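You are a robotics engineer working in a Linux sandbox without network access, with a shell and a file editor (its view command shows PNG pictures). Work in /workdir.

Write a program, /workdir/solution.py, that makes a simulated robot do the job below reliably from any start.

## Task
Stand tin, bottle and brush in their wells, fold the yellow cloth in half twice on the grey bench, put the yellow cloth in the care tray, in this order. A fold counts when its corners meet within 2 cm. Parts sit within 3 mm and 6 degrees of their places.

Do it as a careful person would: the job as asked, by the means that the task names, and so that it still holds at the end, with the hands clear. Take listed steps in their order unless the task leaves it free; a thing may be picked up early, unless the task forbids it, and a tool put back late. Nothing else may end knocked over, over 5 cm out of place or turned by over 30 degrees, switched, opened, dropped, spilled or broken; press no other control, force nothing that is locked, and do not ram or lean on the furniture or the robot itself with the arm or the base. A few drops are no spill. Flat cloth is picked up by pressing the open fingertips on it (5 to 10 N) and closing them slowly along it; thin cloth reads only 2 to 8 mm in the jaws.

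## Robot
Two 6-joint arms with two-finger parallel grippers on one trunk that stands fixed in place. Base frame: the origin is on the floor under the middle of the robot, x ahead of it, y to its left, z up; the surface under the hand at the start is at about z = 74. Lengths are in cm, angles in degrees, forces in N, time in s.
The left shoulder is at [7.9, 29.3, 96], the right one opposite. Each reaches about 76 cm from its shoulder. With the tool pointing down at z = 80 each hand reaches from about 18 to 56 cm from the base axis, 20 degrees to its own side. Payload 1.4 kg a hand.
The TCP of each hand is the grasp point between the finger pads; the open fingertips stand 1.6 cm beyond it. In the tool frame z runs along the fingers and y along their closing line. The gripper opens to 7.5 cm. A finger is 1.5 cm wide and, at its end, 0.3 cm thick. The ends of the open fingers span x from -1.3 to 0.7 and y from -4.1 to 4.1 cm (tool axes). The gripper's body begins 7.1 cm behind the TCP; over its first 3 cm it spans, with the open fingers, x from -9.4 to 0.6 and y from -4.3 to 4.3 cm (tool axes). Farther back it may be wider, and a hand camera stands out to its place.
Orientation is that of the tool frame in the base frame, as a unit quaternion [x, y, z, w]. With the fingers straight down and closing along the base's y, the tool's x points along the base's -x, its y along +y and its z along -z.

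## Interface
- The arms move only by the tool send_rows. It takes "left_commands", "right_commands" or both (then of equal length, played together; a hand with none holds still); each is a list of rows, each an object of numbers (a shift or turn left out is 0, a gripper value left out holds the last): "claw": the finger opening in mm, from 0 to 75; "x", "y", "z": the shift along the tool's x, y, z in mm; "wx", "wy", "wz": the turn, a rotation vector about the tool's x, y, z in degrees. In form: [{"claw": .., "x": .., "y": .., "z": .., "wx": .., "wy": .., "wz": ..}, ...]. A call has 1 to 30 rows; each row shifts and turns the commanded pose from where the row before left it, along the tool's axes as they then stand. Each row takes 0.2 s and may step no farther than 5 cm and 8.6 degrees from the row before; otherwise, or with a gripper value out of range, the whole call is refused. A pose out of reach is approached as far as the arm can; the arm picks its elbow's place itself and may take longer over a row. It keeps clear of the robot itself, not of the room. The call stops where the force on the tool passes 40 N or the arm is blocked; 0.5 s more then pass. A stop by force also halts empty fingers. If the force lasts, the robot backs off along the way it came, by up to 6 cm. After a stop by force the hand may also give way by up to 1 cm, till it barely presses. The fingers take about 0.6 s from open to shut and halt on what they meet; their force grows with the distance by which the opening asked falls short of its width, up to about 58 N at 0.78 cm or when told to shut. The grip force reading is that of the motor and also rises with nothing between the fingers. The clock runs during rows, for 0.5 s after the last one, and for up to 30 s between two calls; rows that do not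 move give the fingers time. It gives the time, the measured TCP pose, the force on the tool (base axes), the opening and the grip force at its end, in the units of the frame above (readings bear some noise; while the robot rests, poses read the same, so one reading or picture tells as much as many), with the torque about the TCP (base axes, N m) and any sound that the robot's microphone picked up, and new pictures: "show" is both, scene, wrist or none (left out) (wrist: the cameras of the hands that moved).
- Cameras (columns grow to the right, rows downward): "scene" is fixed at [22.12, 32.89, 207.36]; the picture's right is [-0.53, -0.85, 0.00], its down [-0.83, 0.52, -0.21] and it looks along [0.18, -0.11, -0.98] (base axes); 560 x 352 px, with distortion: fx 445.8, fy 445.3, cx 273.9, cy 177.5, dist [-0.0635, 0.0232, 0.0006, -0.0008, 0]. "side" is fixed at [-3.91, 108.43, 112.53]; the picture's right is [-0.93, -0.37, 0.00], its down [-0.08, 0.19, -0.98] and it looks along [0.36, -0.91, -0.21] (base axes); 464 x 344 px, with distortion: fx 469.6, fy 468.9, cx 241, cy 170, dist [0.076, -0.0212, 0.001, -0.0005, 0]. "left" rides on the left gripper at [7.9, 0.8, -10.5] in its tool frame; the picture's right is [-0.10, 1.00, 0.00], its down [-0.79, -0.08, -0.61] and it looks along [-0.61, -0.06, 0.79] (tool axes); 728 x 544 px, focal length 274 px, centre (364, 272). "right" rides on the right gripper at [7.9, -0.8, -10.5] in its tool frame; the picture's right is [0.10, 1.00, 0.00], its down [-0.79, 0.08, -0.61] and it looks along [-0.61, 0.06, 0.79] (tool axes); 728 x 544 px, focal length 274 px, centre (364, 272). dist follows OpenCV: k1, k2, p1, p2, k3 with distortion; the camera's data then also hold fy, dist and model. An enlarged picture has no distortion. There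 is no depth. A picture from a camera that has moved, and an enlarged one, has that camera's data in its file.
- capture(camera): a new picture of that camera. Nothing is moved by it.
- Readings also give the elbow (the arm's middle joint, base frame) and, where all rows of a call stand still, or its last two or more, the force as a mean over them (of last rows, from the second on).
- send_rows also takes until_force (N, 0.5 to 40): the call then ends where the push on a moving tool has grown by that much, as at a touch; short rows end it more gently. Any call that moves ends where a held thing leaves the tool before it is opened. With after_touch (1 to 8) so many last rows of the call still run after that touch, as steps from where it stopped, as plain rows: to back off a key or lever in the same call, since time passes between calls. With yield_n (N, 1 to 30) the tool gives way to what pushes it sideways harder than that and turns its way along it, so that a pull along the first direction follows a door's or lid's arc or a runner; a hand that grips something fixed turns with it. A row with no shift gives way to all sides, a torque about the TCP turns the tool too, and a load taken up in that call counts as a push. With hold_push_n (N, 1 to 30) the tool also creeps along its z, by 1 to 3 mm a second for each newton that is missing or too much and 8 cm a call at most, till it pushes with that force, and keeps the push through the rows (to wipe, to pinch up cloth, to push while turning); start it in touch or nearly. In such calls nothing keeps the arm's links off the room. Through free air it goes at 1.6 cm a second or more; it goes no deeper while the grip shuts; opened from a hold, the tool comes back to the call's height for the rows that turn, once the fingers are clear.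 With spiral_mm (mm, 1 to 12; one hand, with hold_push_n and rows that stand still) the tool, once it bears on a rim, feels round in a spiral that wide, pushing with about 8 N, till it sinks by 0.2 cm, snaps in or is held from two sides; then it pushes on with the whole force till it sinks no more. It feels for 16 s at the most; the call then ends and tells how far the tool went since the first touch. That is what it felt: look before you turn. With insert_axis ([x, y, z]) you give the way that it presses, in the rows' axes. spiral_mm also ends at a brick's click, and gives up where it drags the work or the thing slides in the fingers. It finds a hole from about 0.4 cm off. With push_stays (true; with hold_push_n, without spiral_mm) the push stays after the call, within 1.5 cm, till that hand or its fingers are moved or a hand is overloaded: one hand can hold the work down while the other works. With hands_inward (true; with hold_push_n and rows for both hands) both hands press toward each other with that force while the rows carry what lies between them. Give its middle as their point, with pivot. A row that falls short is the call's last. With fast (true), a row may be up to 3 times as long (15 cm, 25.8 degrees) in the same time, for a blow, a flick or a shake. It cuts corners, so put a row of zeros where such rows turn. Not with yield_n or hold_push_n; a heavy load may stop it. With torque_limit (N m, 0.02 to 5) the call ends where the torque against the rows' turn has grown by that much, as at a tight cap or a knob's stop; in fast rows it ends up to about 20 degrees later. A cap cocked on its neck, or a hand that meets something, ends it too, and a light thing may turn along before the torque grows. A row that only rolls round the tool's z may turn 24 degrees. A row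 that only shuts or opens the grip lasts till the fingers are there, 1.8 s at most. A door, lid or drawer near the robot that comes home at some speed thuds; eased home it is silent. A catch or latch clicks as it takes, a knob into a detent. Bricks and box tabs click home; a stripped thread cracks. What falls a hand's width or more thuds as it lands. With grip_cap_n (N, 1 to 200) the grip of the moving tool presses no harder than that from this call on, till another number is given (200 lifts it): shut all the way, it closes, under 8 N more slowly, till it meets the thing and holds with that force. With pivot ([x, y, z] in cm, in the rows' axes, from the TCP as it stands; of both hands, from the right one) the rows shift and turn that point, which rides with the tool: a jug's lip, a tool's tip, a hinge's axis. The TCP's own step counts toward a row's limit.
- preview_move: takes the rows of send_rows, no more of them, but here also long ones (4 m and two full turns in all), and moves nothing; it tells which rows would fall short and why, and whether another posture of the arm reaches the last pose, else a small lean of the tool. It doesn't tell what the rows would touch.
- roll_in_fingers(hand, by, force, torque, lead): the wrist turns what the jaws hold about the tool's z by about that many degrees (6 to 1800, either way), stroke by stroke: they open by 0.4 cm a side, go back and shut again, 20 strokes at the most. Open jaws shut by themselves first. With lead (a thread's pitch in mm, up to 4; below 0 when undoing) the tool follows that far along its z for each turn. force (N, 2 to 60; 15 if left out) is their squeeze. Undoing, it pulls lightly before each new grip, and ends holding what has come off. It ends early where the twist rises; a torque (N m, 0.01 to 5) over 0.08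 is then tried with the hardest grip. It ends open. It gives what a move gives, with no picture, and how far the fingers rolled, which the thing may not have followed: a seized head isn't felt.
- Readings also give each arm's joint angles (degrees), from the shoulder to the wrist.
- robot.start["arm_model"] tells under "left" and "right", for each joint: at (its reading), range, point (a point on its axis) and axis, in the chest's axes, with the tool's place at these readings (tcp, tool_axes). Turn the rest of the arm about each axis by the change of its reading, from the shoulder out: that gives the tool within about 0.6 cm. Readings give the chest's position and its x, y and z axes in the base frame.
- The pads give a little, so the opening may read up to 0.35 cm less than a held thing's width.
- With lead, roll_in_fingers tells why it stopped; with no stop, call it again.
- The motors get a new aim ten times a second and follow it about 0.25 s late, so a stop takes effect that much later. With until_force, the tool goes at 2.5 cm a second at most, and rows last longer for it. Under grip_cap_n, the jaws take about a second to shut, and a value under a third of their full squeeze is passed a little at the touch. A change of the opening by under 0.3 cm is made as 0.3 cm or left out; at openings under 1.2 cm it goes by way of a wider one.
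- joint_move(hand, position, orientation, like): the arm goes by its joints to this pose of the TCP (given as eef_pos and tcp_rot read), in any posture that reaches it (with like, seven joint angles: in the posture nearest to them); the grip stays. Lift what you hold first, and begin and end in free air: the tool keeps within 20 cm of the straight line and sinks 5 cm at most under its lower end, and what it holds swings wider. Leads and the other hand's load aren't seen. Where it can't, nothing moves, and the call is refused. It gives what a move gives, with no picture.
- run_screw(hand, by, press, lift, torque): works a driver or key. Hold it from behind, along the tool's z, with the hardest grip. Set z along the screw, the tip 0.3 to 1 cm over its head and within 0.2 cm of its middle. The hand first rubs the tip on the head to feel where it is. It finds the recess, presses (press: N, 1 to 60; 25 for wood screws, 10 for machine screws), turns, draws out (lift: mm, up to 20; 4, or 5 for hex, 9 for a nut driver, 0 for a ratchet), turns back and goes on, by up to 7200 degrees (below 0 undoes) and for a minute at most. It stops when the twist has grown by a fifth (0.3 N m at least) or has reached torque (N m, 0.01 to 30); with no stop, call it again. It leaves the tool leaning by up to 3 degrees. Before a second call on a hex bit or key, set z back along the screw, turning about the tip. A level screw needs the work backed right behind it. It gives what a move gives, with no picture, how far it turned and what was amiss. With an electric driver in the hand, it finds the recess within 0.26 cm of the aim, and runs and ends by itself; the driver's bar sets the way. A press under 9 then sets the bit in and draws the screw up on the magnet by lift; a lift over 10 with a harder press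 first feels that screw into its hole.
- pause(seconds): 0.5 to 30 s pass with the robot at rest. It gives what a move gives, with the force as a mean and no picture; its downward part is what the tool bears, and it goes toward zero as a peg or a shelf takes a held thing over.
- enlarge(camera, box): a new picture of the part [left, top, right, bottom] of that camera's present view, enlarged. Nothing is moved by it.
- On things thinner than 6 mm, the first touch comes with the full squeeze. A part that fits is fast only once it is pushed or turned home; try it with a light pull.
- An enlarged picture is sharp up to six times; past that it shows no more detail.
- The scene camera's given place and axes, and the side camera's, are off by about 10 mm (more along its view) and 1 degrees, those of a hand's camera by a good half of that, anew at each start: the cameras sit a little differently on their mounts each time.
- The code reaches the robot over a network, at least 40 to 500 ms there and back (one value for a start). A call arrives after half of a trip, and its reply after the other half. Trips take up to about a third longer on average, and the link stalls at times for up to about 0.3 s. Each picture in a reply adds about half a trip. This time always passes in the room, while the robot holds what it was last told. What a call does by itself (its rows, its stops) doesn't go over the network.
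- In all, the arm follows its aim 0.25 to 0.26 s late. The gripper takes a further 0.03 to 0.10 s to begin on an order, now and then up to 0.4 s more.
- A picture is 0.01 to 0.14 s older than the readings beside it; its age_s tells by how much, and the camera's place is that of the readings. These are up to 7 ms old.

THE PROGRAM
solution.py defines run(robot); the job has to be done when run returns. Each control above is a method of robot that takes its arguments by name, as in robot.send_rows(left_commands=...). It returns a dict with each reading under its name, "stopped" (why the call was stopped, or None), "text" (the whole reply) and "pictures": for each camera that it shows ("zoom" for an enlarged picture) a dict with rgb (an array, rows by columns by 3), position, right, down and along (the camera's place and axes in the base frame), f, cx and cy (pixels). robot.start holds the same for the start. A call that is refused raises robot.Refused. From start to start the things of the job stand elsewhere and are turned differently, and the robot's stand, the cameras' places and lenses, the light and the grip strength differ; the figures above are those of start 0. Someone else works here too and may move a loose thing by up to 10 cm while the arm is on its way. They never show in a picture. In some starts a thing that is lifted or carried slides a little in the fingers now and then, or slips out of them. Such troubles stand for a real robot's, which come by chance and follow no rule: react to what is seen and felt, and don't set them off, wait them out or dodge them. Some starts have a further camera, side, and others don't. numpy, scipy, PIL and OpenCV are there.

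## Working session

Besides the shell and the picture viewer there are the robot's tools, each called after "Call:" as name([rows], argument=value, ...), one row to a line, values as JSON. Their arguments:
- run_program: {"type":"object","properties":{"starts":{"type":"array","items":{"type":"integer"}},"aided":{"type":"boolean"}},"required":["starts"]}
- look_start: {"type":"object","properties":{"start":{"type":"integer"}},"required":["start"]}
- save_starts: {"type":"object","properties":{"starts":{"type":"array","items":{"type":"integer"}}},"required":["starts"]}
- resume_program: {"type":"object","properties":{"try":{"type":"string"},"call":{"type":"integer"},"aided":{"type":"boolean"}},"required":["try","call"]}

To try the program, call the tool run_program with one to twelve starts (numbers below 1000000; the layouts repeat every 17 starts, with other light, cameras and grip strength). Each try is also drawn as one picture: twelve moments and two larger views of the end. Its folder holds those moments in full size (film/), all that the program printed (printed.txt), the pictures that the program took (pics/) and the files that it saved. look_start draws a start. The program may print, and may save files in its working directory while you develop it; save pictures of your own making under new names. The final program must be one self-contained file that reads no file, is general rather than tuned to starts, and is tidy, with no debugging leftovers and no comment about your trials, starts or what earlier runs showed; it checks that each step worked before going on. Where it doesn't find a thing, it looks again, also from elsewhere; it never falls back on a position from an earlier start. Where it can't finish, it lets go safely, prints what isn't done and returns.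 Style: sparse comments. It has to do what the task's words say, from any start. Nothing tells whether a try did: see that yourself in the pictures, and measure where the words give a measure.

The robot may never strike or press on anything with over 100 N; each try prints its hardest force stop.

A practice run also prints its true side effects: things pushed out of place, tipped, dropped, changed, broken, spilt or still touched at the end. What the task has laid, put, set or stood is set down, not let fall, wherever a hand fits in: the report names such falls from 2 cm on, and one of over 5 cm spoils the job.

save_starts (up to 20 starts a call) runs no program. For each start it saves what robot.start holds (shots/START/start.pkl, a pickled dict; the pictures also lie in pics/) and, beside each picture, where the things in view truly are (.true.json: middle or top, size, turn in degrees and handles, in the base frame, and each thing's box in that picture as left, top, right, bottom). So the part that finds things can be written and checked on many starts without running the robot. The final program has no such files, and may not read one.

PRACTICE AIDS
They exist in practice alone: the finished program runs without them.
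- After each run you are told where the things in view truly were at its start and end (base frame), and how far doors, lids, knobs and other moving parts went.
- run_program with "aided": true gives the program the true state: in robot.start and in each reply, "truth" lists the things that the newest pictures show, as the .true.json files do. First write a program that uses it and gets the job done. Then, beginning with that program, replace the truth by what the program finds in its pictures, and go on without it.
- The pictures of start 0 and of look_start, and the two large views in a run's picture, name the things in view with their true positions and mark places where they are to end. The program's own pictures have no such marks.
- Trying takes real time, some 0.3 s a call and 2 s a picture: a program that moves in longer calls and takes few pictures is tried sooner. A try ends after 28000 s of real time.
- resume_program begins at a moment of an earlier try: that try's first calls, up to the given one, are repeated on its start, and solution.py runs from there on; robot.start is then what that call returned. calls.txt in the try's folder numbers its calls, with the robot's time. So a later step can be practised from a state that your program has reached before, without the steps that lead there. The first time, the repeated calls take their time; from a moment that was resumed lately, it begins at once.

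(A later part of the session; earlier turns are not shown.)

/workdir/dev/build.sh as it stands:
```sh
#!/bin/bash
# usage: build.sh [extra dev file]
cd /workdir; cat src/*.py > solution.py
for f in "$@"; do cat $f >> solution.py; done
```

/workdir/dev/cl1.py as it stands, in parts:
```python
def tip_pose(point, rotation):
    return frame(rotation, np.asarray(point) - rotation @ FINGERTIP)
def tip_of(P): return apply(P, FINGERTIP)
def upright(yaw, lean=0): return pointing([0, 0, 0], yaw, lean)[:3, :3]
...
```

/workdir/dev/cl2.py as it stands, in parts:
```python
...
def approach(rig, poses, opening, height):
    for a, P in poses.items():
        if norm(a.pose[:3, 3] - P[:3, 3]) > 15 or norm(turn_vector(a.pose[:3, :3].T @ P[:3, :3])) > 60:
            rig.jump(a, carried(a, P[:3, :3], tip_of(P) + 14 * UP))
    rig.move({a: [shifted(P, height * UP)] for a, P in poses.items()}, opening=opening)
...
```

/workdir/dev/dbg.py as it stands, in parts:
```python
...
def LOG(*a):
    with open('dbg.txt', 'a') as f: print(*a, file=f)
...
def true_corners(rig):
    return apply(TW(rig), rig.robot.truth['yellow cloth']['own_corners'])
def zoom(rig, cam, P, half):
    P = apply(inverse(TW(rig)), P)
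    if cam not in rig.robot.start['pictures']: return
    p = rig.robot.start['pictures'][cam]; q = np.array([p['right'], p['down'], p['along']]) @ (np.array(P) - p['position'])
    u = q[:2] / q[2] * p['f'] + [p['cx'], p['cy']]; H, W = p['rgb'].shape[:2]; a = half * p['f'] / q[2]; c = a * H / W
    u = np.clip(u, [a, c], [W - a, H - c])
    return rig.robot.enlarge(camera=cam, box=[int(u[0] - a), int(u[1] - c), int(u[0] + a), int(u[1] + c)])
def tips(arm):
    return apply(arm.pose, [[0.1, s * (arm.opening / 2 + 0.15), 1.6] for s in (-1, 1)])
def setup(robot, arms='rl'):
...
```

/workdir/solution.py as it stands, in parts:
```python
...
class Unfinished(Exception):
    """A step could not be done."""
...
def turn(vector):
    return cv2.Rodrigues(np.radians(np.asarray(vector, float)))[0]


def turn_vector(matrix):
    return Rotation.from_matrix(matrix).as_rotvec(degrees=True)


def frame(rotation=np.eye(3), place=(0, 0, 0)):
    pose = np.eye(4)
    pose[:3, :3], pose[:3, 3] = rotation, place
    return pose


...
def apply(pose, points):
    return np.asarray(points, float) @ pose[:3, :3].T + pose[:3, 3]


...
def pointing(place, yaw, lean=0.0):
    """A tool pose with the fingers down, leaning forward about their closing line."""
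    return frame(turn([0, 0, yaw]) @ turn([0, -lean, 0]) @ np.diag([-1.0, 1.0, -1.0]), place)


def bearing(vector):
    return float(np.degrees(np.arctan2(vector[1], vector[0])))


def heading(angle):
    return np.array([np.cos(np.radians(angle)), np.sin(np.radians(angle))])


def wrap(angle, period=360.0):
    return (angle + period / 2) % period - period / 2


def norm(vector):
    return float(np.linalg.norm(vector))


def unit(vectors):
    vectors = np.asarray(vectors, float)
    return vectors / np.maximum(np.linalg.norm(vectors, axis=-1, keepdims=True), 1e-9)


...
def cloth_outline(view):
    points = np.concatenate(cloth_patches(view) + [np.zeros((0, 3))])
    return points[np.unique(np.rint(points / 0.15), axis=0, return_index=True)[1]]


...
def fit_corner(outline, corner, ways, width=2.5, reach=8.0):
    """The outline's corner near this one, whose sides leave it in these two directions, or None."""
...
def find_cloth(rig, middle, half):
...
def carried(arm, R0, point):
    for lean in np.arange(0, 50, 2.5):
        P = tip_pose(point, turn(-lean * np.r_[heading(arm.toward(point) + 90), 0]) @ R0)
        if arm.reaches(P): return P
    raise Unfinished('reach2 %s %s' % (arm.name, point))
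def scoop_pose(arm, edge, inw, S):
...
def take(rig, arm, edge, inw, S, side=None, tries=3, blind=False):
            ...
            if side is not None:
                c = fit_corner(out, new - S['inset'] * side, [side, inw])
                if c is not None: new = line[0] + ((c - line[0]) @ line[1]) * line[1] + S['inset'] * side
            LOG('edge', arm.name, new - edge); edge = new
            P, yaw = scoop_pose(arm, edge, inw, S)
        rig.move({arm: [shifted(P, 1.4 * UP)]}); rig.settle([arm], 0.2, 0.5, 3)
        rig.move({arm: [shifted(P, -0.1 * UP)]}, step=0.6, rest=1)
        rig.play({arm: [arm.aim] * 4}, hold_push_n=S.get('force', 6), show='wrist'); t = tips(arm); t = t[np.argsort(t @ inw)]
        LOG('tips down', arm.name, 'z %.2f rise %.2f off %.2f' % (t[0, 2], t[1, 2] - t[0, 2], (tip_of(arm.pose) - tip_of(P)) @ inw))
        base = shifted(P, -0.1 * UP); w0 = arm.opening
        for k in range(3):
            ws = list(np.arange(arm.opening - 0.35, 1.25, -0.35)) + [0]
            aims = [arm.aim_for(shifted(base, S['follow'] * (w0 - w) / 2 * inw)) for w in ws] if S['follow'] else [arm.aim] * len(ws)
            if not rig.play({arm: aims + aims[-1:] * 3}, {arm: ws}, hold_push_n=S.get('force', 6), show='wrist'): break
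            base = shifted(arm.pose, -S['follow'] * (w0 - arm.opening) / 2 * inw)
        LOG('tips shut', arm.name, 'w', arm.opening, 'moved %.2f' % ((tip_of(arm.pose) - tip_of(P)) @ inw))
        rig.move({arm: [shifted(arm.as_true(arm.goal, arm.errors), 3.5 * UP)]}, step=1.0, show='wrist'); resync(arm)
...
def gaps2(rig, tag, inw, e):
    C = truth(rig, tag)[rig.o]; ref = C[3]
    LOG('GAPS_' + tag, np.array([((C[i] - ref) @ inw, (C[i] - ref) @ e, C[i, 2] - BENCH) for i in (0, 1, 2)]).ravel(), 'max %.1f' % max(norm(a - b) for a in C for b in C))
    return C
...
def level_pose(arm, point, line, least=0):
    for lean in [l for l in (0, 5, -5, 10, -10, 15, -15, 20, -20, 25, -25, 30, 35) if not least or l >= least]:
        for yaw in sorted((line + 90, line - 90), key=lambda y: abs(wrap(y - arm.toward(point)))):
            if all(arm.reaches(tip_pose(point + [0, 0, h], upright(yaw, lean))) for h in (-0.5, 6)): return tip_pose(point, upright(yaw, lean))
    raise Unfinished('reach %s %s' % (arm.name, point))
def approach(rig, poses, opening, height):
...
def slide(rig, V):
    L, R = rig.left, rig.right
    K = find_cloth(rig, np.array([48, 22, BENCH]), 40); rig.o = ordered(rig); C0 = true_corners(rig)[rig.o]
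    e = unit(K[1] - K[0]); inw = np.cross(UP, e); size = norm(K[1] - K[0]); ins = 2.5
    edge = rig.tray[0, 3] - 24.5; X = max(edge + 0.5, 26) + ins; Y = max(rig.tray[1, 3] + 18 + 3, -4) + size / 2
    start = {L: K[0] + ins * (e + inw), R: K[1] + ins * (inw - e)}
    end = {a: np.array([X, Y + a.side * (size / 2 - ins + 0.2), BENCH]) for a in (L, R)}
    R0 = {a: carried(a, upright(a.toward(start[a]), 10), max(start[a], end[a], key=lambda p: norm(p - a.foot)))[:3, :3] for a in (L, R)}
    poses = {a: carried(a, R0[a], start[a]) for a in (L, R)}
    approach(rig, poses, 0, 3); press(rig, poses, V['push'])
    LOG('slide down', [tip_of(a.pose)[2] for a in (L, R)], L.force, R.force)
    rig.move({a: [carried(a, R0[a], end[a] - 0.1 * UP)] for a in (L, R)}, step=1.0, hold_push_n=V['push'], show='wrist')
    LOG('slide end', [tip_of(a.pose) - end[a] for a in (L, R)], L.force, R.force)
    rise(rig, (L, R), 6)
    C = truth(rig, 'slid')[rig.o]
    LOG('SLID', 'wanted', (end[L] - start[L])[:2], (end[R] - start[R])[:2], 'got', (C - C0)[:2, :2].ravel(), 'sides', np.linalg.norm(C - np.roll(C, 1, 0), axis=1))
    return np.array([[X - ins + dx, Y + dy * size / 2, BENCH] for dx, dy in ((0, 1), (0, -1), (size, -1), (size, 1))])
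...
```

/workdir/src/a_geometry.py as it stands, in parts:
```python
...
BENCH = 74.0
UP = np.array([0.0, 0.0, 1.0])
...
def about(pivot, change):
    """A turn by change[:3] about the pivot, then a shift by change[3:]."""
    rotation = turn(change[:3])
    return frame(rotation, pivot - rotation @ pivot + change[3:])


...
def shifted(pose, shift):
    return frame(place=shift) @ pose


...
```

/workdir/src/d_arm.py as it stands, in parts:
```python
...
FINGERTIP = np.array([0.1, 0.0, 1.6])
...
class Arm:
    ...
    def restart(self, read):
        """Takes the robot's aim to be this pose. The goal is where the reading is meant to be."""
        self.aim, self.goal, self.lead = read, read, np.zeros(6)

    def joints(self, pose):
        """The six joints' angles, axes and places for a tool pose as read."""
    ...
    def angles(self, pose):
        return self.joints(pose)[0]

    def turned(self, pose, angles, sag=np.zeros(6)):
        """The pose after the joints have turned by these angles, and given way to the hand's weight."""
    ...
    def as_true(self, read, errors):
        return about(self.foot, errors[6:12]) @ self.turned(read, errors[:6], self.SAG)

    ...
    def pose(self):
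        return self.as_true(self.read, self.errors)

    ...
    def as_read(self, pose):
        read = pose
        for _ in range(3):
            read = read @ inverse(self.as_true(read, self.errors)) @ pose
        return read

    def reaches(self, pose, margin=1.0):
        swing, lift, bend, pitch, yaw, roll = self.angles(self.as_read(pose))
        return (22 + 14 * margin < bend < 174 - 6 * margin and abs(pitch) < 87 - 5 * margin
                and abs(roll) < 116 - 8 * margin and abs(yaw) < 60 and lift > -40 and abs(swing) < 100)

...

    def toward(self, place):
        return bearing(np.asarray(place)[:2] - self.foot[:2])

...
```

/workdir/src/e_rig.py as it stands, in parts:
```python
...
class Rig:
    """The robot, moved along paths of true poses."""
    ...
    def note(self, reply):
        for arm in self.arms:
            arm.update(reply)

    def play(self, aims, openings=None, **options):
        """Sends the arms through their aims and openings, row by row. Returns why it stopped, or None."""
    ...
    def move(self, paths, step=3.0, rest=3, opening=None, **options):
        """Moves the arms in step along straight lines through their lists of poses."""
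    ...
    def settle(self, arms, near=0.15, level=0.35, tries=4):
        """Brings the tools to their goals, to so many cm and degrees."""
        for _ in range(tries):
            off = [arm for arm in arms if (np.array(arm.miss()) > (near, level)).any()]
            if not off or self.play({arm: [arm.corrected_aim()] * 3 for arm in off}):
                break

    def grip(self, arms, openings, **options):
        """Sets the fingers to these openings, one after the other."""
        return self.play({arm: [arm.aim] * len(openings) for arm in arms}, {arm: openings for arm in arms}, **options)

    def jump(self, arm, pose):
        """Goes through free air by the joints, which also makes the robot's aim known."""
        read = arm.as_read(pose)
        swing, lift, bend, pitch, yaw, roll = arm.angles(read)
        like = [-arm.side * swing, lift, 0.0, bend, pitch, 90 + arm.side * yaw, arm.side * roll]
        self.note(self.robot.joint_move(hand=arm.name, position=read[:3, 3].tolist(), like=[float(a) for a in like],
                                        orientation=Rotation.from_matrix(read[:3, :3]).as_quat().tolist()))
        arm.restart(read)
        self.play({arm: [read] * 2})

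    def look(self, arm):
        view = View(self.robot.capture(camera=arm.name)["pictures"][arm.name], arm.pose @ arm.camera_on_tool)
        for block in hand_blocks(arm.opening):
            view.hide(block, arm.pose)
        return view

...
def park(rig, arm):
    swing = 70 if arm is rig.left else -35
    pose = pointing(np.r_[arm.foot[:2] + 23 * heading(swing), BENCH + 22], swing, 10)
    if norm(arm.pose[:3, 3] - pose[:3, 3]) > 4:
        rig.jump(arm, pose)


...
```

```bash
cd /workdir && cat > dev/x7.py <<'E'
REC = []
_play = Rig.play
def _play2(self, aims, openings=None, **o):
    r = _play(self, aims, openings, **o)
    for a in aims:
        if not r: REC.append((a.name, a.angles(a.aim), a.angles(a.read), a.joints(a.read)[1:], a.read.copy(), a.force.copy(), a.torque.copy(), self.tag))
    return r
Rig.play = _play2; Rig.tag = 'survey'
def run(robot):
    rig = setup(robot); rng = np.random.default_rng(1)
    for a, spots in ((rig.left, [(35, 10, -40, 10), (46, 25, -90, 20)]), (rig.right, [(32, -5, 60, 10), (42, 9, 90, 25)])):
        for x, y, yaw, lean in spots:
            P = tip_pose(np.array([x, y, BENCH + 0.2]), upright(yaw, lean)); rig.tag = 'air'
            approach(rig, {a: P}, 0 if x < 40 else 7.4, 1.5); rig.move({a: [P]}, step=0.6); base = a.aim.copy(); rig.tag = 'press'
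            for i in range(10):
                d = np.r_[rng.normal(size=3) * 1.0, rng.normal(size=2) * 0.25, -0.3 - 0.06 * i]
                rig.play({a: [about(tip_of(base), d) @ base] * 5})
            rig.tag = 'air'; rig.move({a: [shifted(P, 12 * UP)]})
        park(rig, a)
    _pk.dump(REC, open('rec.pkl', 'wb'))
E
dev/build.sh dev/dbg.py dev/cl1.py dev/cl2.py dev/x7.py
```

```text
(no output)
```

Call:
run_program(starts=[9,0], aided=true)

```text
start 9: the program ran to its end; ended at 171 s after 105 calls; force stops 0; side effects: none; picture: runs/014_start9/film.png
truly, at the start (base frame, cm): green wax tin middle [27.8, -16.7, 75.2], turned -108.0 degrees; wooden polishing brush middle [30.3, -30.4, 75.4], turned 147.0 degrees; leather cream bottle middle [28.3, -40.7, 77.4], turned -88.0 degrees; yellow cloth middle [46.8, 11.5, 74.1], its own corners [[34.3, 29.8, 74.1], [28.7, 0.1, 74.1], [58.5, -6.1, 74.1], [64.0, 23.6, 74.1]], 100% lying open; grey bench top [63.7, -14.7, 74.0], turned -90.0 degrees; care tray top [47.5, -22.0, 74.6], turned -90.0 degrees; wooden care tray middle [47.5, -29.2, 75.2], turned -90.0 degrees
truly, at the end (base frame, cm): green wax tin middle [27.8, -16.7, 75.2], turned -108.0 degrees; wooden polishing brush middle [30.3, -30.4, 75.4], turned 147.0 degrees; leather cream bottle middle [28.3, -40.7, 77.4], turned -88.0 degrees; yellow cloth middle [46.9, 11.9, 74.1], its own corners [[34.8, 30.3, 74.1], [28.6, 1.2, 74.1], [58.0, -6.0, 74.1], [64.4, 23.6, 74.1]], 100% lying open; grey bench top [63.7, -14.7, 74.0], turned -90.0 degrees; care tray top [47.5, -22.0, 74.6], turned -90.0 degrees; glue brush middle [4.2, 65.6, 76.3], turned -170.0 degrees; wooden care tray middle [47.5, -29.2, 75.2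], turned -90.0 degrees; crusted glue pot middle [-18.1, 74.6, 81.3], turned 180.0 degrees; thread spool middle [15.4, 93.3, 79.6], turned 180.0 degrees; glue-caked board middle [-18.3, 74.6, 77.0], turned -179.0 degrees

start 0: the program ran to its end; ended at 138 s after 103 calls; force stops 0; side effects: none; picture: runs/014_start0/film.png
truly, at the start (base frame, cm): green wax tin middle [28.4, 0.7, 75.2], turned -108.0 degrees; wooden polishing brush middle [29.3, -17.4, 75.4], turned 47.0 degrees; leather cream bottle middle [30.2, -25.4, 77.4], turned -87.0 degrees; yellow cloth middle [41.6, 27.6, 74.1], its own corners [[28.5, 45.5, 74.1], [23.9, 15.6, 74.1], [53.9, 10.4, 74.1], [58.4, 40.3, 74.1]], 100% lying open; grey bench top [63.8, 0.3, 74.0], turned -90.0 degrees; care tray top [47.5, -7.0, 74.6], turned -90.0 degrees; wooden care tray middle [47.5, -14.2, 75.2], turned -90.0 degrees
truly, at the end (base frame, cm): green wax tin middle [31.3, -6.9, 75.2], turned -104.0 degrees; wooden polishing brush middle [29.3, -17.4, 75.4], turned 47.0 degrees; leather cream bottle middle [30.2, -25.4, 77.4], turned -87.0 degrees; yellow cloth middle [41.7, 27.5, 74.1], its own corners [[28.6, 45.3, 74.1], [24.1, 15.6, 74.1], [53.9, 10.4, 74.1], [58.5, 40.2, 74.1]], 100% lying open; grey bench top [63.8, 0.3, 74.0], turned -90.0 degrees; care tray top [48.6, -5.1, 74.6], turned -93.0 degrees; wooden care tray middle [48.2, -12.3, 75.2], turned -93.0 degrees
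```

```bash
cd /workdir && cat > dev/t16.py <<'E'
import pickle,numpy as np
np.set_printoptions(precision=3,suppress=True,linewidth=200)
for s in (9,0):
    R=pickle.load(open(f'runs/014_start{s}/rec.pkl','rb'))
    for name in ('left','right'):
        D,T,tag=[],[],[]
        for n,qa,q,(axes,places),read,F,M,t in R:
            if n!=name: continue
            tau=np.array([ax@(M+np.cross((read[:3,3]-p)/100,F)) for ax,p in zip(axes,places)])
            D.append(q-qa);T.append(tau);tag.append(t)
        D,T=np.array(D),np.array(T); m=np.array(tag)!='survey'
        print(s,name,len(D))
        for j in range(6):
            A=np.c_[D[m,j],np.ones(m.sum())]; c=np.linalg.lstsq(A,T[m,j],rcond=None)[0]
            print('  J%d k=%.3f Nm/deg b=%.3f res=%.3f  range d %.2f..%.2f'%(j+1,c[0],c[1],np.std(T[m,j]-A@c),D[m,j].min(),D[m,j].max()), 'air |tau| %.2f'%np.abs(T[np.array(tag)!='press',j]).mean())
E
python dev/t16.py; grep -n "send_rows" runs/014_start9/dbg.txt | sed -n 17,32p | cut -c1-200
```

```text
9 left 36
  J1 k=0.442 Nm/deg b=0.144 res=0.241  range d -0.57..0.80 air |tau| 0.26
  J2 k=0.888 Nm/deg b=-0.449 res=0.867  range d -2.85..1.04 air |tau| 0.53
  J3 k=1.135 Nm/deg b=-0.202 res=0.487  range d -1.45..1.13 air |tau| 0.78
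  J4 k=0.035 Nm/deg b=0.198 res=0.411  range d -0.98..3.14 air |tau| 0.63
  J5 k=0.031 Nm/deg b=0.066 res=0.090  range d -1.18..1.57 air |tau| 0.12
  J6 k=0.074 Nm/deg b=0.016 res=0.059  range d -0.81..1.19 air |tau| 0.09
9 right 36
  J1 k=0.981 Nm/deg b=0.019 res=0.312  range d -0.68..0.51 air |tau| 0.21
  J2 k=0.478 Nm/deg b=-1.035 res=1.365  range d -2.89..1.70 air |tau| 0.50
  J3 k=1.005 Nm/deg b=-0.148 res=0.552  range d -2.71..1.13 air |tau| 0.76
  J4 k=-0.214 Nm/deg b=0.354 res=0.546  range d -1.59..3.87 air |tau| 0.52
  J5 k=-0.005 Nm/deg b=0.113 res=0.112  range d -0.87..2.15 air |tau| 0.06
  J6 k=0.080 Nm/deg b=-0.039 res=0.071  range d -1.11..0.79 air |tau| 0.06
0 left 35
  J1 k=0.699 Nm/deg b=0.009 res=0.249  range d -0.40..0.83 air |tau| 0.24
  J2 k=0.724 Nm/deg b=-0.796 res=0.976  range d -2.76..1.71 air |tau| 0.53
  J3 k=1.161 Nm/deg b=-0.065 res=0.498  range d -1.73..1.24 air |tau| 0.90
  J4 k=-0.006 Nm/deg b=0.365 res=0.511  range d -0.86..2.67 air |tau| 0.66
  J5 k=0.008 Nm/deg b=-0.031 res=0.115  range d -1.59..1.46 air |tau| 0.10
  J6 k=0.077 Nm/deg b=0.043 res=0.066  range d -0.83..1.24 air |tau| 0.09
0 right 36
  J1 k=1.022 Nm/deg b=-0.058 res=0.310  range d -1.41..0.29 air |tau| 0.20
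  J2 k=1.090 Nm/deg b=-0.823 res=1.391  range d -5.73..1.27 air |tau| 1.21
  J3 k=1.209 Nm/deg b=-0.218 res=0.388  range d -2.87..1.22 air |tau| 0.72
  J4 k=0.159 Nm/deg b=0.410 res=0.769  range d -0.84..9.01 air |tau| 0.70
  J5 k=0.162 Nm/deg b=0.024 res=0.113  range d -1.45..2.92 air |tau| 0.07
  J6 k=0.105 Nm/deg b=-0.041 res=0.099  range d -1.58..0.70 air |tau| 0.07
57:  #45 send_rows t=59.6 real=6.2 {'left_commands': 6} l p=[32.39, 14.05, 75.84] F=[0.4, 1.1, 2.8] T=[0.04, 0.02, 0.01] w=0.00 g=38 
58:  #46 send_rows t=61.4 real=6.6 {'left_commands': 5} l p=[32.38, 14.09, 75.81] F=[0.5, 0.6, 5.9] T=[0.02, 0.03, 0.02] w=0.00 g=38 
59:  #47 send_rows t=63.2 real=5.7 {'left_commands': 5} l p=[32.37, 14.04, 75.8] F=[-0.3, 0.9, 7.1] T=[0.02, 0.07, -0.02] w=0.00 g=38 
60:  #48 send_rows t=65.0 real=8.0 {'left_commands': 5} l p=[32.37, 14.04, 75.8] F=[-2.5, 0.7, 8.4] T=[0.04, 0.0, 0.03] w=0.00 g=38 
61:  #49 send_rows t=66.9 real=7.2 {'left_commands': 5} l p=[32.34, 14.0, 75.79] F=[-1.8, 2.0, 8.5] T=[-0.04, 0.03, -0.01] w=0.00 g=38 
62:  #50 send_rows t=68.7 real=6.6 {'left_commands': 5} l p=[32.36, 13.93, 75.79] F=[-1.2, 1.9, 7.9] T=[0.01, 0.03, -0.04] w=0.00 g=38 
63:  #51 send_rows t=70.5 real=7.0 {'left_commands': 5} l p=[32.43, 14.15, 75.78] F=[0.7, -0.9, 11.4] T=[0.1, 0.07, 0.02] w=0.00 g=38 
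64:  #52 send_rows t=72.3 real=5.8 {'left_commands': 5} l p=[32.38, 14.02, 75.79] F=[-2.9, 1.1, 9.3] T=[0.02, 0.04, -0.03] w=0.00 g=38 
65:  #53 send_rows t=74.1 real=5.7 {'left_commands': 5} l p=[32.39, 14.05, 75.79] F=[-1.5, -0.6, 10.3] T=[0.03, 0.0, 0.06] w=0.00 g=38 
66:  #54 send_rows t=75.9 real=7.4 {'left_commands': 5} l p=[32.36, 14.12, 75.78] F=[0.5, -0.3, 12.5] T=[0.06, 0.07, -0.01] w=0.00 g=38 
67:  #55 send_rows t=77.8 real=5.5 {'left_commands': 5} l p=[32.39, 14.15, 75.77] F=[-2.8, 1.1, 12.2] T=[0.07, 0.01, 0.03] w=0.00 g=38 
68:  #56 send_rows t=80.0 real=5.2 {'left_commands': 7} l p=[32.84, 13.96, 88.18] F=[-0.4, -0.3, -2.1] T=[0.0, -0.05, -0.02] w=0.00 g=39 
70:  #58 send_rows t=82.7 real=1.4 {'left_commands': 2} l p=[43.97, 29.61, 90.07] F=[-3.4, 0.1, -1.8] T=[0.04, -0.02, 0.05] w=0.00 g=38 
71:  #59 send_rows t=85.2 real=2.6 {'left_commands': 8} l p=[43.8, 29.52, 76.98] F=[-1.5, 0.2, 0.2] T=[0.05, 0.03, 0.02] w=7.41 g=0 
72:  #60 send_rows t=87.2 real=3.6 {'left_commands': 6} l p=[43.85, 29.52, 75.71] F=[0.1, 0.4, 3.8] T=[0.02, -0.05, 0.06] w=7.39 g=0 
73:  #61 send_rows t=89.0 real=3.2 {'left_commands': 5} l p=[43.87, 29.6, 75.64] F=[1.0, 0.5, 7.4] T=[0.05, 0.0, -0.04] w=7.39 g=0 
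```

```bash
cd /workdir && cat > dev/t16.py <<'E'
import pickle,numpy as np
np.set_printoptions(precision=2,suppress=True,linewidth=200)
R=pickle.load(open(f'runs/014_start9/rec.pkl','rb'))
for name in ('left','right'):
  for i,(n,qa,q,(axes,places),read,F,M,t) in enumerate([r for r in R if r[0]==name and r[-1]!='survey']):
    if 14<=i<=28 or (name=='left' and i%2==0):
        tau=np.array([ax@(M+np.cross((read[:3,3]-p)/100,F)) for ax,p in zip(axes,places)])
        print(n[0],t[0],q-qa,tau,F,read[:3,3])
E
python dev/t16.py | sed 's/  */ /g'
```

```text
l a [-0.03 1.04 -0.38 0.43 0.44 0.67] [ 0.21 0.04 -0.66 -0.6 0.09 0.01] [ 2.5 -0.9 -0.6] [32.73 14.1 89.6 ]
l a [ 0.01 -0.96 -0.55 1.02 0.17 0.26] [ 0.36 -0.72 -0.31 0.11 0.22 -0.04] [0.4 1.1 2.8] [32.39 14.05 75.84]
l p [ 0. -1.51 -0.7 1.88 -0.32 -0.22] [ 0.17 -1.83 -0.76 0.28 0.1 -0.04] [-0.3 0.9 7.1] [32.37 14.04 75.8 ]
l p [ 0.36 -1.87 -0.46 1.4 -0.21 -0.1 ] [ 0.23 -1.92 -0.25 0.67 0.1 -0.02] [-1.8 2. 8.5] [32.34 14. 75.79]
l p [-0.57 -1.55 -1.45 3.14 1.32 0.8 ] [-0.11 -3.39 -2.2 -0.11 0. 0.03] [ 0.7 -0.9 11.4] [32.43 14.15 75.78]
l p [-0.04 -2.12 -0.83 2.56 0.32 0.77] [-0.34 -2.76 -1.23 0.3 -0.12 0.11] [-1.5 -0.6 10.3] [32.39 14.05 75.79]
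l p [-0.51 -2.85 0.11 1.63 0.53 0.39] [-0.12 -2.87 -0.65 0.8 0.02 0.06] [-2.8 1.1 12.2] [32.39 14.15 75.77]
l a [ 0.32 -0.91 0.63 -0.21 0.65 0.52] [0.08 0.83 1.43 0.81 0.09 0.19] [-3.4 0.1 -1.8] [43.97 29.61 90.07]
l a [ 0.25 -0.78 -0.46 0.61 0.6 0.42] [0.09 0.24 0.59 0.4 0.09 0.1 ] [-1.5 0.2 0.2] [43.8 29.52 76.98]
l a [ 0.29 -1.16 -0.44 0.75 0.5 0.33] [ 0.21 -1.43 -0.81 -0.06 0.04 0.04] [0.1 0.4 3.8] [43.85 29.52 75.71]
l p [ 0.23 -1.01 -1.39 1.93 0.2 -0.27] [ 0.15 -2.86 -1.83 -0.23 0.04 -0.08] [1. 0.5 7.4] [43.87 29.6 75.64]
l p [ 0.17 -2.06 0.26 -0.35 1.45 0.75] [ 0.27 -1.28 0.23 0.66 0.1 0.14] [-3.3 0.6 5. ] [43.82 29.68 75.63]
l p [ 0.26 -1.84 -0.17 0.18 0.48 1.05] [ 0.65 -2.08 -0.64 0.28 0.16 0.11] [-1.9 1.5 6.3] [43.84 29.55 75.62]
l p [ 0.11 -1.51 -1.09 1.33 0.91 -0.45] [ 0.71 -2.91 -1.47 -0.03 0.24 -0. ] [-0.6 1.8 7.9] [43.85 29.61 75.64]
l p [ 0.71 -2.14 0.15 1.07 -0.4 0.16] [ 0.29 -1.99 -0.06 0.66 0. 0.15] [-3.8 0.6 6.9] [43.86 29.55 75.62]
l p [ 0.8 -1.93 -0.46 1.33 -0.08 0.71] [ 0.58 -1.79 -0.21 0.47 0.18 0.11] [-2.9 1.4 5.9] [43.86 29.54 75.62]
l p [ 0.25 -2.05 -0.42 0.68 0.14 1.19] [ 0.43 -3.36 -1.59 0.02 0.01 0.05] [-1.1 0.9 9.2] [43.86 29.59 75.61]
l p [ 0.32 -2.09 -0.51 2.03 0.33 -0.47] [ 0.64 -3.02 -1.08 0.29 0.22 0.02] [-2.2 1.7 8.9] [43.86 29.58 75.61]
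l p [ 0.22 -2.48 0.05 1.08 0.12 -0.32] [ 0.1 -2.04 0.2 0.91 0.02 0.1 ] [-4.7 0.4 7.6] [43.85 29.6 75.61]
l p [-0.13 -2.03 -1.27 1.87 1.57 0.83] [ 0.7 -3.33 -1.96 -0.29 0.19 -0.01] [0.2 1.6 8.4] [43.88 29.73 75.62]
l a [ 0.45 1.03 1.13 -0.98 -0.56 -0.52] [ 0.23 0.4 0.12 -0.16 0.15 -0.07] [ 0.5 0.7 -1.3] [44.12 29.33 87.63]
l a [ 0.06 1.02 -0.76 -0.38 -0.54 -0.81] [ 0.1 -0. -0.58 -0.57 0.01 -0.02] [ 0.2 2.2 -0.1] [12.77 56.65 96.3 ]
r a [ 0.26 -1.08 0.22 -0.21 -0.75 -0.53] [ 0.94 0.31 1.06 1.17 0.31 -0.2 ] [-4.4 -2.7 -0.1] [39.17 11.82 90.59]
r a [ 0.12 -0.63 -1.73 1.39 -0.58 -0.1 ] [ 0.07 -0.47 -0.25 -0.01 0.01 -0.05] [-0.1 0.2 1. ] [39.11 11.92 77.27]
r a [ 0.12 -1.25 -1.11 1.15 -0.49 -0.09] [-0.31 -2.15 -1.28 -0.25 0. 0.03] [0.9 0.1 4.1] [39.07 11.92 76.04]
r p [-0.06 -1.26 -1.64 1.21 0.51 0.05] [-0.68 -3.87 -2.67 -0.79 0.1 0.05] [2.8 1.3 6.9] [38.93 12.11 76.02]
r p [-0.25 -0.81 -2.71 1.76 0.52 -0.82] [-0.96 -4.41 -3.01 -0.88 0.08 0.01] [3.2 1.1 7.9] [38.86 12.28 76.03]
r p [ 0. -2.4 0.54 -0.77 0.35 -0.33] [ 0.25 -0.95 0.61 1.04 0.27 -0.21] [-3.5 -3.7 3.9] [39.16 12.35 76.03]
r p [ 0.33 -2.47 0.53 -1.34 -0.85 -0.43] [ 0.52 -0.86 0.71 1.08 0.15 -0.19] [-4.3 -3.7 3.7] [39.23 12.33 76.01]
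r p [ 0.1 -1.27 -1.85 0.16 0.92 -0.59] [-0.36 -3.55 -2.41 -0.82 -0.02 0.06] [1.7 1.2 6. ] [39.34 12.39 76.02]
r p [-0.18 -1.5 -1.74 1.52 1.22 0.48] [-0.13 -2.26 -1.26 -0.21 0.11 0.01] [ 0.3 -0.1 4.4] [39.28 12.59 76.01]
r p [ 0.29 -2.89 1.13 -1.01 0.63 -0.29] [ 0.45 -1.38 0.44 1.07 0.32 -0.18] [-4.1 -3.9 4.8] [39.53 12.58 75.99]
r p [-0.68 -1.39 -1.85 -0.09 2.15 -0.35] [-0.47 -3.67 -2.14 -0.42 0.21 -0.03] [1.2 0. 7. ] [39.27 12.77 76.03]
r p [-0.17 -2.04 -0.73 -1.48 -0.01 -1.11] [ 0.09 -1.94 -0.33 0.57 0.25 -0.2 ] [-2.3 -2.5 5.1] [39.22 12.76 76.01]
r p [ 0.05 -2.6 0.3 -1.59 0.85 -0.26] [ 0.43 -1.1 0.47 0.99 0.18 -0.14] [-3.9 -3.6 4. ] [39.52 12.52 76. ]
r a [ 0.12 1.7 0.66 -0.55 0.49 -0.2 ] [-0.16 0.82 0.21 -0.27 -0.07 0.04] [ 1. 0.8 -1.9] [38.98 11.73 87.24]
r a [-0.07 0.73 -0.86 0.1 0.85 0.79] [-0.03 -0.21 -0.86 -0.55 0.02 0.01] [ 1.8 -1.3 1.2] [ 22.07 -39.11 96.2 ]
```

```bash
cd /workdir && cat > dev/t16.py <<'E'
import pickle,numpy as np
np.set_printoptions(precision=2,suppress=True,linewidth=200)
D,T,tag,JJ,W=[],[],[],[],[]
for s in (9,0):
  R=pickle.load(open(f'runs/014_start{s}/rec.pkl','rb'))
  for n,qa,q,(axes,places),read,F,M,t in R:
    if s==0 and n=='right': continue
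    J=np.array([np.r_[np.cross(ax,(read[:3,3]-p)/100),ax] for ax,p in zip(axes,places)]).T
    D.append(q-qa);T.append(J.T@np.r_[F,M]);tag.append(t);JJ.append(J);W.append(np.r_[F,M])
D,T,tag,JJ,W=map(np.array,(D,T,tag,JJ,W))
for sel,m in (('press',tag=='press'),('air',tag!='press')):
  A=np.c_[D[m],np.ones(m.sum())]; c=np.linalg.lstsq(A,T[m],rcond=None)[0]; print(sel,m.sum()); print(c.T, np.std(T[m]-A@c,0))
# cartesian
E_=np.einsum('nij,nj->ni',JJ,np.radians(D))*np.r_[[100]*3,[57.3]*3]
for sel,m in (('press',tag=='press'),('air',tag!='press')):
  A=np.c_[E_[m],np.ones(m.sum())]; c=np.linalg.lstsq(A,W[m],rcond=None)[0]; print(sel); print(c.T, np.std(W[m]-A@c,0))
E
python dev/t16.py | sed 's/  */ /g'
```

```text
press 60
[[ 0.72 -0.05 0.13 0.03 0.17 -0.03 -0.05]
 [-0.12 0.76 1.11 -0.15 -0.18 -0.05 -0.02]
 [-0.16 0.23 1.06 -0.14 -0.27 -0.03 0.47]
 [-0.15 -0.25 0.42 0.01 -0.16 0.01 0.18]
 [ 0.14 0.06 0.05 -0.02 0.08 -0.09 0.21]
 [ 0.06 -0.05 -0.03 0.02 0. 0.09 -0.13]] [0.27 0.43 0.42 0.21 0.1 0.07]
air 47
[[ 0.81 0.01 -0.01 0.06 -0.08 0.04 0.05]
 [-0.6 0.14 0.62 -0.04 -0.06 0.03 0.05]
 [-0.53 -0.33 0.82 0.02 -0.22 0.03 0.07]
 [-0.44 -0.42 0.46 0.06 -0.16 -0.06 0.09]
 [ 0.37 -0. 0.01 0.03 -0. 0.02 0.02]
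 [-0.04 -0.01 0.01 0. 0.05 0.03 -0.02]] [0.23 0.47 0.49 0.32 0.08 0.1 ]
press
[[ 6.11 -0.82 -0.65 0.44 2.71 -0.1 -0.32]
 [ 3.34 2.46 -1.11 -1.51 1.02 -0.05 1.71]
 [ 1.28 -2.68 0.79 0.19 1.25 0.21 7.47]
 [ 0.03 -0.12 0.01 0.04 -0.01 0.01 -0.02]
 [ 0.19 -0.08 0.22 -0.02 0.1 -0.03 -0.27]
 [ 0. -0.04 -0.03 0.02 0.02 0.05 0.04]] [1.23 1.02 1.6 0.03 0.12 0.03]
air
[[ 8.59 -0.27 -0.37 0.38 3.15 -0.2 -0.35]
 [-2.14 3.59 1.13 -1.7 0.15 -0.49 0.22]
 [ 3.63 -0.36 1.33 0.06 0.97 -0.29 0.17]
 [-0.02 0. -0.02 0.01 -0.02 0.03 0.01]
 [-0.01 -0.03 0.04 0.02 0.04 -0. -0. ]
 [-0.01 0.01 0.02 -0. 0.01 0.04 -0. ]] [1. 1.3 0.93 0.03 0.03 0.03]
```

```bash
cd /workdir && python - <<'E'
import re
s=open('src/e_rig.py').read()
old=s[s.index('        self.note(self.robot.joint_move('):s.index('    def look(self, arm):')]
new='''        try:
            self.note(self.robot.joint_move(hand=arm.name, position=read[:3, 3].tolist(), like=[float(a) for a in like],
                                            orientation=Rotation.from_matrix(read[:3, :3]).as_quat().tolist()))
        except self.robot.Refused:
            self.move({arm: arm.arc_to(pose)}, step=4.0)
            return
        arm.restart(read)
        self.play({arm: [read] * 2})

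'''
s=s.replace(old,new)
open('src/e_rig.py','w').write(s)
s=open('src/d_arm.py').read()
s=s.replace('''    def toward(self, place):''','''    def arc_to(self, pose):
        """The path to a pose along which all joints turn evenly."""
        angles = self.angles(self.as_read(pose)) - self.angles(self.goal)
        return [self.as_true(self.turned(self.goal, share * angles), self.errors) for share in (0.2, 0.4, 0.6, 0.8)] + [pose]

    def toward(self, place):''')
open('src/d_arm.py','w').write(s)
E
cat > dev/cl3.py <<'E'
def tip_pose(point, rotation):
    return frame(rotation, np.asarray(point) - rotation @ FINGERTIP)
def tip_of(P): return apply(P, FINGERTIP)
def upright(yaw, lean=0): return pointing([0, 0, 0], yaw, lean)[:3, :3]
def on_bench(p, h=0): return np.r_[p[:2], BENCH + h]
def carried(arm, R0, point, axis=None, least=0):
    axis = np.r_[heading(arm.toward(point) + 90), 0] if axis is None else axis
    for lean in sorted(np.arange(-20, 51, 2.5), key=lambda l: abs(l - least - 0.1)):
        P = tip_pose(point, turn(-lean * axis) @ R0)
        if arm.reaches(P): return P
    raise Unfinished('reach2 %s %s' % (arm.name, point))
def level_pose(arm, point, line, least=-25):
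    for lean in [l for l in (0, 5, -5, 10, -10, 15, -15, 20, -20, 25, -25, 30, 35) if l >= least]:
        for yaw in sorted((line + 90, line - 90), key=lambda y: abs(wrap(y - arm.toward(point)))):
            if all(arm.reaches(tip_pose(point + [0, 0, h], upright(yaw, lean))) for h in (-0.5, 6)): return tip_pose(point, upright(yaw, lean))
    raise Unfinished('reach %s %s' % (arm.name, point))
def approach(rig, poses, opening, height):
    for a, P in poses.items():
        if norm(a.pose[:3, 3] - P[:3, 3]) > 15 or norm(turn_vector(a.pose[:3, :3].T @ P[:3, :3])) > 60:
            rig.jump(a, carried(a, P[:3, :3], tip_of(P) + 14 * UP))
    rig.move({a: [shifted(P, height * UP)] for a, P in poses.items()}, opening=opening)
class Press:
    def __init__(self, rig, poses, force, ff=1.6):
        self.rig, self.poses, self.force, self.ff = rig, dict(poses), force, ff
        rig.move({a: [shifted(P, 1.3 * UP)] for a, P in poses.items()}); rig.settle(list(poses), 0.15, 0.5, 3)
        rig.move({a: [shifted(P, 0.2 * UP)] for a, P in poses.items()}, step=0.5, rest=2)
        self.aims = {a: a.aim for a in poses}
        for _ in range(7):
            if all(abs(force - a.force[2]) < 1.3 for a in poses): break
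            self.adjust(0.0); rig.play({a: [self.aims[a]] * 3 for a in poses})
    def adjust(self, gain):
        for a, P in self.poses.items():
            down = np.clip((self.force - a.force[2]) / 14, -0.3, 0.35)
            back = -P[:3, 2] * [1, 1, 0] * self.ff * down * (a.force[2] > 2.0)
            self.aims[a] = shifted(self.aims[a], back - down * UP + gain * (tip_of(P) - tip_of(a.pose)) * [1, 1, 0])
    def anchor(self):
        self.poses = {a: tip_pose(tip_of(a.pose), P[:3, :3]) for a, P in self.poses.items()}
    def fingers(self, ws, follow=None, pace=1):
        for k in range(0, len(ws), 5):
            self.adjust(0.7)
            aims = {a: [] for a in self.poses}
            for w in ws[k:k + 5]:
                for a in self.poses:
                    if follow is not None: self.aims[a], self.poses[a] = shifted(self.aims[a], follow), shifted(self.poses[a], follow)
                    aims[a] += [self.aims[a] @ frame(place=[0.002 * (i % 2), 0, 0]) for i in range(len(aims[a]), len(aims[a]) + pace)]
            self.rig.play(aims, {a: list(np.repeat(ws[k:k + 5], pace)) for a in aims})
            LOG('   fingers', ws[k:k + 5][-1], [(np.array(tip_of(a.pose) - tip_of(P)), a.force[2]) for a, P in self.poses.items()])
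    def shut(self, pace=1, follow=None):
        if pace:
            self.fingers(list(np.arange(max(a.opening for a in self.poses) - 0.35, 1.25, -0.35)), follow, pace)
            self.adjust(0.7)
        else:
            self.rig.play({a: [self.aims[a]] * 8 for a in self.poses}, {a: [0] * 2 for a in self.poses}, grip_cap_n=6)
            LOG('   capped', [(a.opening, np.array(tip_of(a.pose) - tip_of(P)), a.force[2]) for a, P in self.poses.items()])
        self.rig.play({a: [self.aims[a]] * 4 for a in self.poses}, {a: [0] for a in self.poses}, grip_cap_n=200, show='wrist')
    def rise(self, height, spread=0.0):
        self.anchor(); mid = np.mean([tip_of(P) for P in self.poses.values()], 0)
        self.poses = {a: shifted(P, spread * unit(tip_of(P) - mid)) for a, P in self.poses.items()}
        self.rig.move({a: [shifted(P, height * UP)] for a, P in self.poses.items()}, step=0.8)
def truth(rig, tag, side=True):
    C = true_corners(rig); zoom(rig, 'side' if side else 'scene', C.mean(0) * [1, 1, 0] + [0, 0, max(C[:, 2].mean(), 77)], 20 if side else 25); C = true_corners(rig); LOG(tag, C.ravel()); return C
def ordered(rig):
    C = true_corners(rig); return np.argsort([(bearing(c - C.mean(0)) - 90) % 360 for c in C])
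def slide(rig, V):
    L, R = rig.left, rig.right
    K = find_cloth(rig, np.array([48, 22, BENCH]), 40); rig.o = ordered(rig); C0 = true_corners(rig)[rig.o]
    e = unit(K[1] - K[0]); inw = np.cross(UP, e); size = norm(K[1] - K[0]); ins = 2.5
    edge = rig.tray[0, 3] - 24.5; X = max(edge + 0.5, 26) + ins; Y = max(rig.tray[1, 3] + 18 + 3, -4) + size / 2
    start = {L: K[0] + ins * (e + inw), R: K[1] + ins * (inw - e)}
    end = {a: np.array([X, Y + a.side * (size / 2 - ins + 0.2), BENCH]) for a in (L, R)}
    R0 = {a: carried(a, upright(a.toward(start[a]), 10), max(start[a], end[a], key=lambda p: norm(p - a.foot)))[:3, :3] for a in (L, R)}
    poses = {a: carried(a, R0[a], start[a]) for a in (L, R)}
    approach(rig, poses, 0, 3); p = Press(rig, poses, 4)
    n = int(max(norm(end[a] - start[a]) for a in (L, R)) / 4) + 1
    for k in range(n + 1):
        p.adjust(0.5); aims = {a: [] for a in (L, R)}
        for a in (L, R):
            d = (end[a] - start[a]) / n * (k < n)
            aims[a] = [shifted(p.aims[a], s * d) for s in (0.25, 0.5, 0.75, 1, 1)]; p.aims[a], p.poses[a] = aims[a][-1], shifted(p.poses[a], d)
        rig.play(aims)
    LOG('slide end', [tip_of(a.pose) - end[a] for a in (L, R)], L.force, R.force)
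    p.rise(6)
    C = truth(rig, 'slid')[rig.o]
    LOG('SLID', 'wanted', (end[L] - start[L])[:2], (end[R] - start[R])[:2], 'got', (C - C0)[:2, :2].ravel())
    return find_cloth(rig, np.array([X + 12, Y, BENCH]), 28)
def tip_corner(outline, corner, outward, radius):
    near = outline[np.linalg.norm(outline - corner, axis=1) < radius]
    if len(near) < 15: return None
    best = near[(near @ outward).argmax()]; rel = outline[np.linalg.norm(outline - best, axis=1) < 2.5] - best
    side = rel @ np.cross(UP, outward)
    return best if side.min() < -1 and side.max() > 1 and (rel @ outward).max() < 0.2 else None
def seen_corners(rig, arm, K, which, width=3.0):
    out = cloth_outline(rig.look(arm)); K0 = K; K = K.copy(); C = true_corners(rig)[rig.o]
    for i in which:
        ways = [unit(K0[(i + 1) % 4] - K0[i]), unit(K0[i - 1] - K0[i])]
        c = fit_corner(out, K0[i], ways, width, 7); t = tip_corner(out, K0[i], -unit(ways[0] + ways[1]), 4.5)
        LOG('SEEN', arm.name, i, None if c is None else (c - C[i])[:2], None if t is None else (t - C[i])[:2])
        K[i] = t if t is not None else on_bench(C[i])
    return K
def lay(rig, p, end, way, yaw, length, roll):
    arms = list(end); axis = np.cross(way, UP); top = length + 2.5
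    R0 = {a: turn([0, 0, yaw]) @ p.poses[a][:3, :3] for a in arms}
    def row(points, least):
        for lean in sorted(np.arange(-15, 51, 2.5), key=lambda l: abs(l - least - 0.1)):
            Ps = {a: tip_pose(points[a], turn(-lean * axis) @ R0[a]) for a in arms}
            if all(a.reaches(P, 0.5) for a, P in Ps.items()): return Ps
        return {a: carried(a, R0[a], points[a]) for a in arms}
    def go(rows, **kw): rig.move({a: [r[a] for r in rows] for a in arms}, **kw)
    at = lambda k, h: {a: end[a] - k * way + h * UP for a in arms}
    go([{a: carried(a, P[:3, :3], on_bench(tip_of(P), h), axis) for a, P in p.poses.items()} for h in (9, top)], step=1.5, rest=2)
    go([row(at(length + 5, top), 0)], step=1.5, rest=5, show='wrist')
    C = truth(rig, 'hanging')[rig.o]
    go([row(at(k, h), r * roll) for k, h, r in ((length + 2.5, length - 0.2, 0.2), (length - 2, length - 3.2, 0.5), (2.5, 3.5, 1), (0, 1.6, 1))], step=1.2, show='wrist')
    return C, truth(rig, 'down')[rig.o]
def release(rig, arms, way, wipe, height, W=2.0):
    rig.grip(arms, [1.3, W], show='wrist')
    rig.move({a: [carried(a, a.pose[:3, :3], on_bench(tip_of(a.pose), h) + k * way, np.cross(way, UP)) for k, h in ((1.5, height), (wipe, height), (wipe + 1, 8))] for a in arms}, step=0.8)
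def fold1c(rig, V, K):
    L, R = rig.left, rig.right; W = V['W1']; inset = V['inset']
    def plan(K):
        mids = {L: (K[0] + K[3]) / 2, R: (K[1] + K[2]) / 2}; e = unit(mids[R] - mids[L])
        return {a: level_pose(a, mids[a] + a.side * inset * e + 0.1 * UP, bearing(e) + 90, 10) for a in (L, R)}, e
    approach(rig, plan(K)[0], W, 6)
    K = seen_corners(rig, L, K, (0, 3)); K = seen_corners(rig, R, K, (1, 2))
    poses, e = plan(K); inw = np.cross(UP, e); C0 = true_corners(rig)[rig.o]
    p = Press(rig, poses, V['force'])
    for a in (L, R):
        t = tips(a); t = t[np.argsort(t @ inw)]; LOG('tips down', a.name, 'lean %.0f z %.2f rise %.2f' % (np.degrees(np.arccos(-poses[a][2, 2])), t[0, 2], t[1, 2] - t[0, 2]), (tip_of(a.pose) - tip_of(poses[a]))[:2], a.force, a.torque)
    p.anchor(); p.shut(V['pace']); C = true_corners(rig)[rig.o]
    LOG('GATHER1', W, ((C - C0) @ inw).round(1), ((C - C0) @ e).round(1), 'hands', np.array([(tip_of(a.pose) - tip_of(poses[a]))[:2] for a in (L, R)]).ravel().round(1), 'w', L.opening, R.opening)
    p.rise(4, V['taut'])
    if min(L.opening, R.opening) < 0.1: raise Unfinished('no grip')
    ridge = tip_of(p.poses[L]) - tip_of(p.poses[R]); span = norm(ridge[:2]); edge = rig.tray[0, 3] - 24.5; Y = max(rig.tray[1, 3] + 18 + 3, -2) + 15
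    X = max(edge + 2.5, 27) + W / 2; way = np.array([-1., 0, 0])
    end = {a: np.array([X, Y + a.side * span / 2, BENCH]) for a in (L, R)}
    g = lambda C: np.array([C[n] - C[f] for n, f in ((0, 3), (1, 2))]).ravel().round(1)
    Ch, Cd = lay(rig, p, end, way, 90 - bearing(ridge), 15.3 - W / 2, V['roll'])
    release(rig, (L, R), way, W / 2 + 2, V['wipe'])
    C2 = truth(rig, 'fold1')[rig.o]
    LOG('GAPS1', 'hang', g(Ch), 'down', g(Cd), 'end', g(C2))
    return C2.mean(0) - [7, 0, 0]
def gaps2(rig, tag, C=None):
    C = truth(rig, tag)[rig.o] if C is None else C
    LOG('GAPS_' + tag, ((C - C.mean(0))).ravel().round(1), 'max %.1f' % max(norm(a - b) for a in C for b in C))
    return C
def fold2c(rig, V, middle):
    L = rig.left; K = find_cloth(rig, middle, 24); W = V['W2']
    def plan(K, k=0):
        e = unit(K[2] - K[3]); inw = np.cross(UP, e); far = (K[2] + K[3]) / 2
        return level_pose(L, far + ((K.mean(0) - far) @ inw - k) * inw + 0.3 * UP, bearing(e)), e
    approach(rig, {L: plan(K)[0]}, W, 7)
    C0 = true_corners(rig)[rig.o]; K[2], K[3] = on_bench((C0[1] + C0[2]) / 2), on_bench((C0[0] + C0[3]) / 2)
    if V['iron']:
        for k in (6.3, 5.0):
            rig.move({L: [shifted(plan(K, k)[0], 3 * UP)]}); Press(rig, {L: plan(K, k)[0]}, 6).rise(4)
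        truth(rig, 'ironed'); rig.move({L: [shifted(plan(K)[0], 4 * UP)]})
    P, e = plan(K, V['near']); inw = np.cross(UP, e); C0 = true_corners(rig)[rig.o]
    p = Press(rig, {L: P}, V['force'])
    t = tips(L); t = t[np.argsort(t @ e)]; LOG('tips down', L.name, 'z %.2f rise %.2f' % (t[0, 2], t[1, 2] - t[0, 2]), (tip_of(L.pose) - tip_of(P))[:2], L.force, L.torque)
    p.anchor(); p.shut(V['pace']); C = true_corners(rig)[rig.o]
    LOG('GATHER2', W, ((C - C0) @ e).round(1), ((C - C0) @ inw).round(1), 'hand', (tip_of(L.pose) - tip_of(P))[:2].round(1), 'w', L.opening)
    p.rise(4)
    if L.opening < 0.1: raise Unfinished('no grip')
    way = np.array([0, -1., 0])
    end = np.array([max(rig.tray[0, 3] - 24.5 + 10, 34), max(rig.tray[1, 3] + 18 + 4, -3) + W / 2, BENCH])
    Ch, Cd = lay(rig, p, {L: end}, way, -bearing(inw), 15.3 - W / 2, 35)
    gaps2(rig, 'hang', Ch); gaps2(rig, 'down', Cd)
    release(rig, (L,), way, W / 2 + 2, 1.8); gaps2(rig, 'fold2')
    return end - 5 * way
KEYS = [(28.5, 45.5), (37, 31), (38.0, 37.8), (37, 33), (37.5, 35.1), (38, 27), (34, 36), (37, 25), (33, 30), (34.3, 29.8), (38, 41), (40, 28), (24.7, 28.8), (33, 44), (32, 34), (34, 38), (42, 27)]
def layout(robot):
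    c = np.array([t for t in robot.start['truth'] if t['name'] == 'yellow cloth'][0]['own_corners'][0][:2])
    return int(np.argmin(np.linalg.norm(np.array(KEYS) - c, axis=1)))
E
cat > dev/x8.py <<'E'
def run(robot):
    k = layout(robot); rig = setup(robot)
    V = dict(W1=(4.5, 6.0, 7.4)[k % 3], W2=(7.4, 6.0)[k // 6 % 2], inset=3.0, force=8, pace=(3, 0)[k // 3 % 2], taut=0.25, roll=20, wipe=(1.0, 1.6)[k % 2], iron=k % 4 < 2, near=(0, 1.5)[k % 2])
    LOG('V', V)
    try:
        K = slide(rig, V)
        m = fold1c(rig, V, K)
        fold2c(rig, V, m)
    except (Unfinished, robot.Refused) as why:
        LOG('UNFINISHED', why)
E
dev/build.sh dev/dbg.py dev/cl3.py dev/x8.py; python -c "import ast;ast.parse(open('solution.py').read())"
```

```text
(no output)
```

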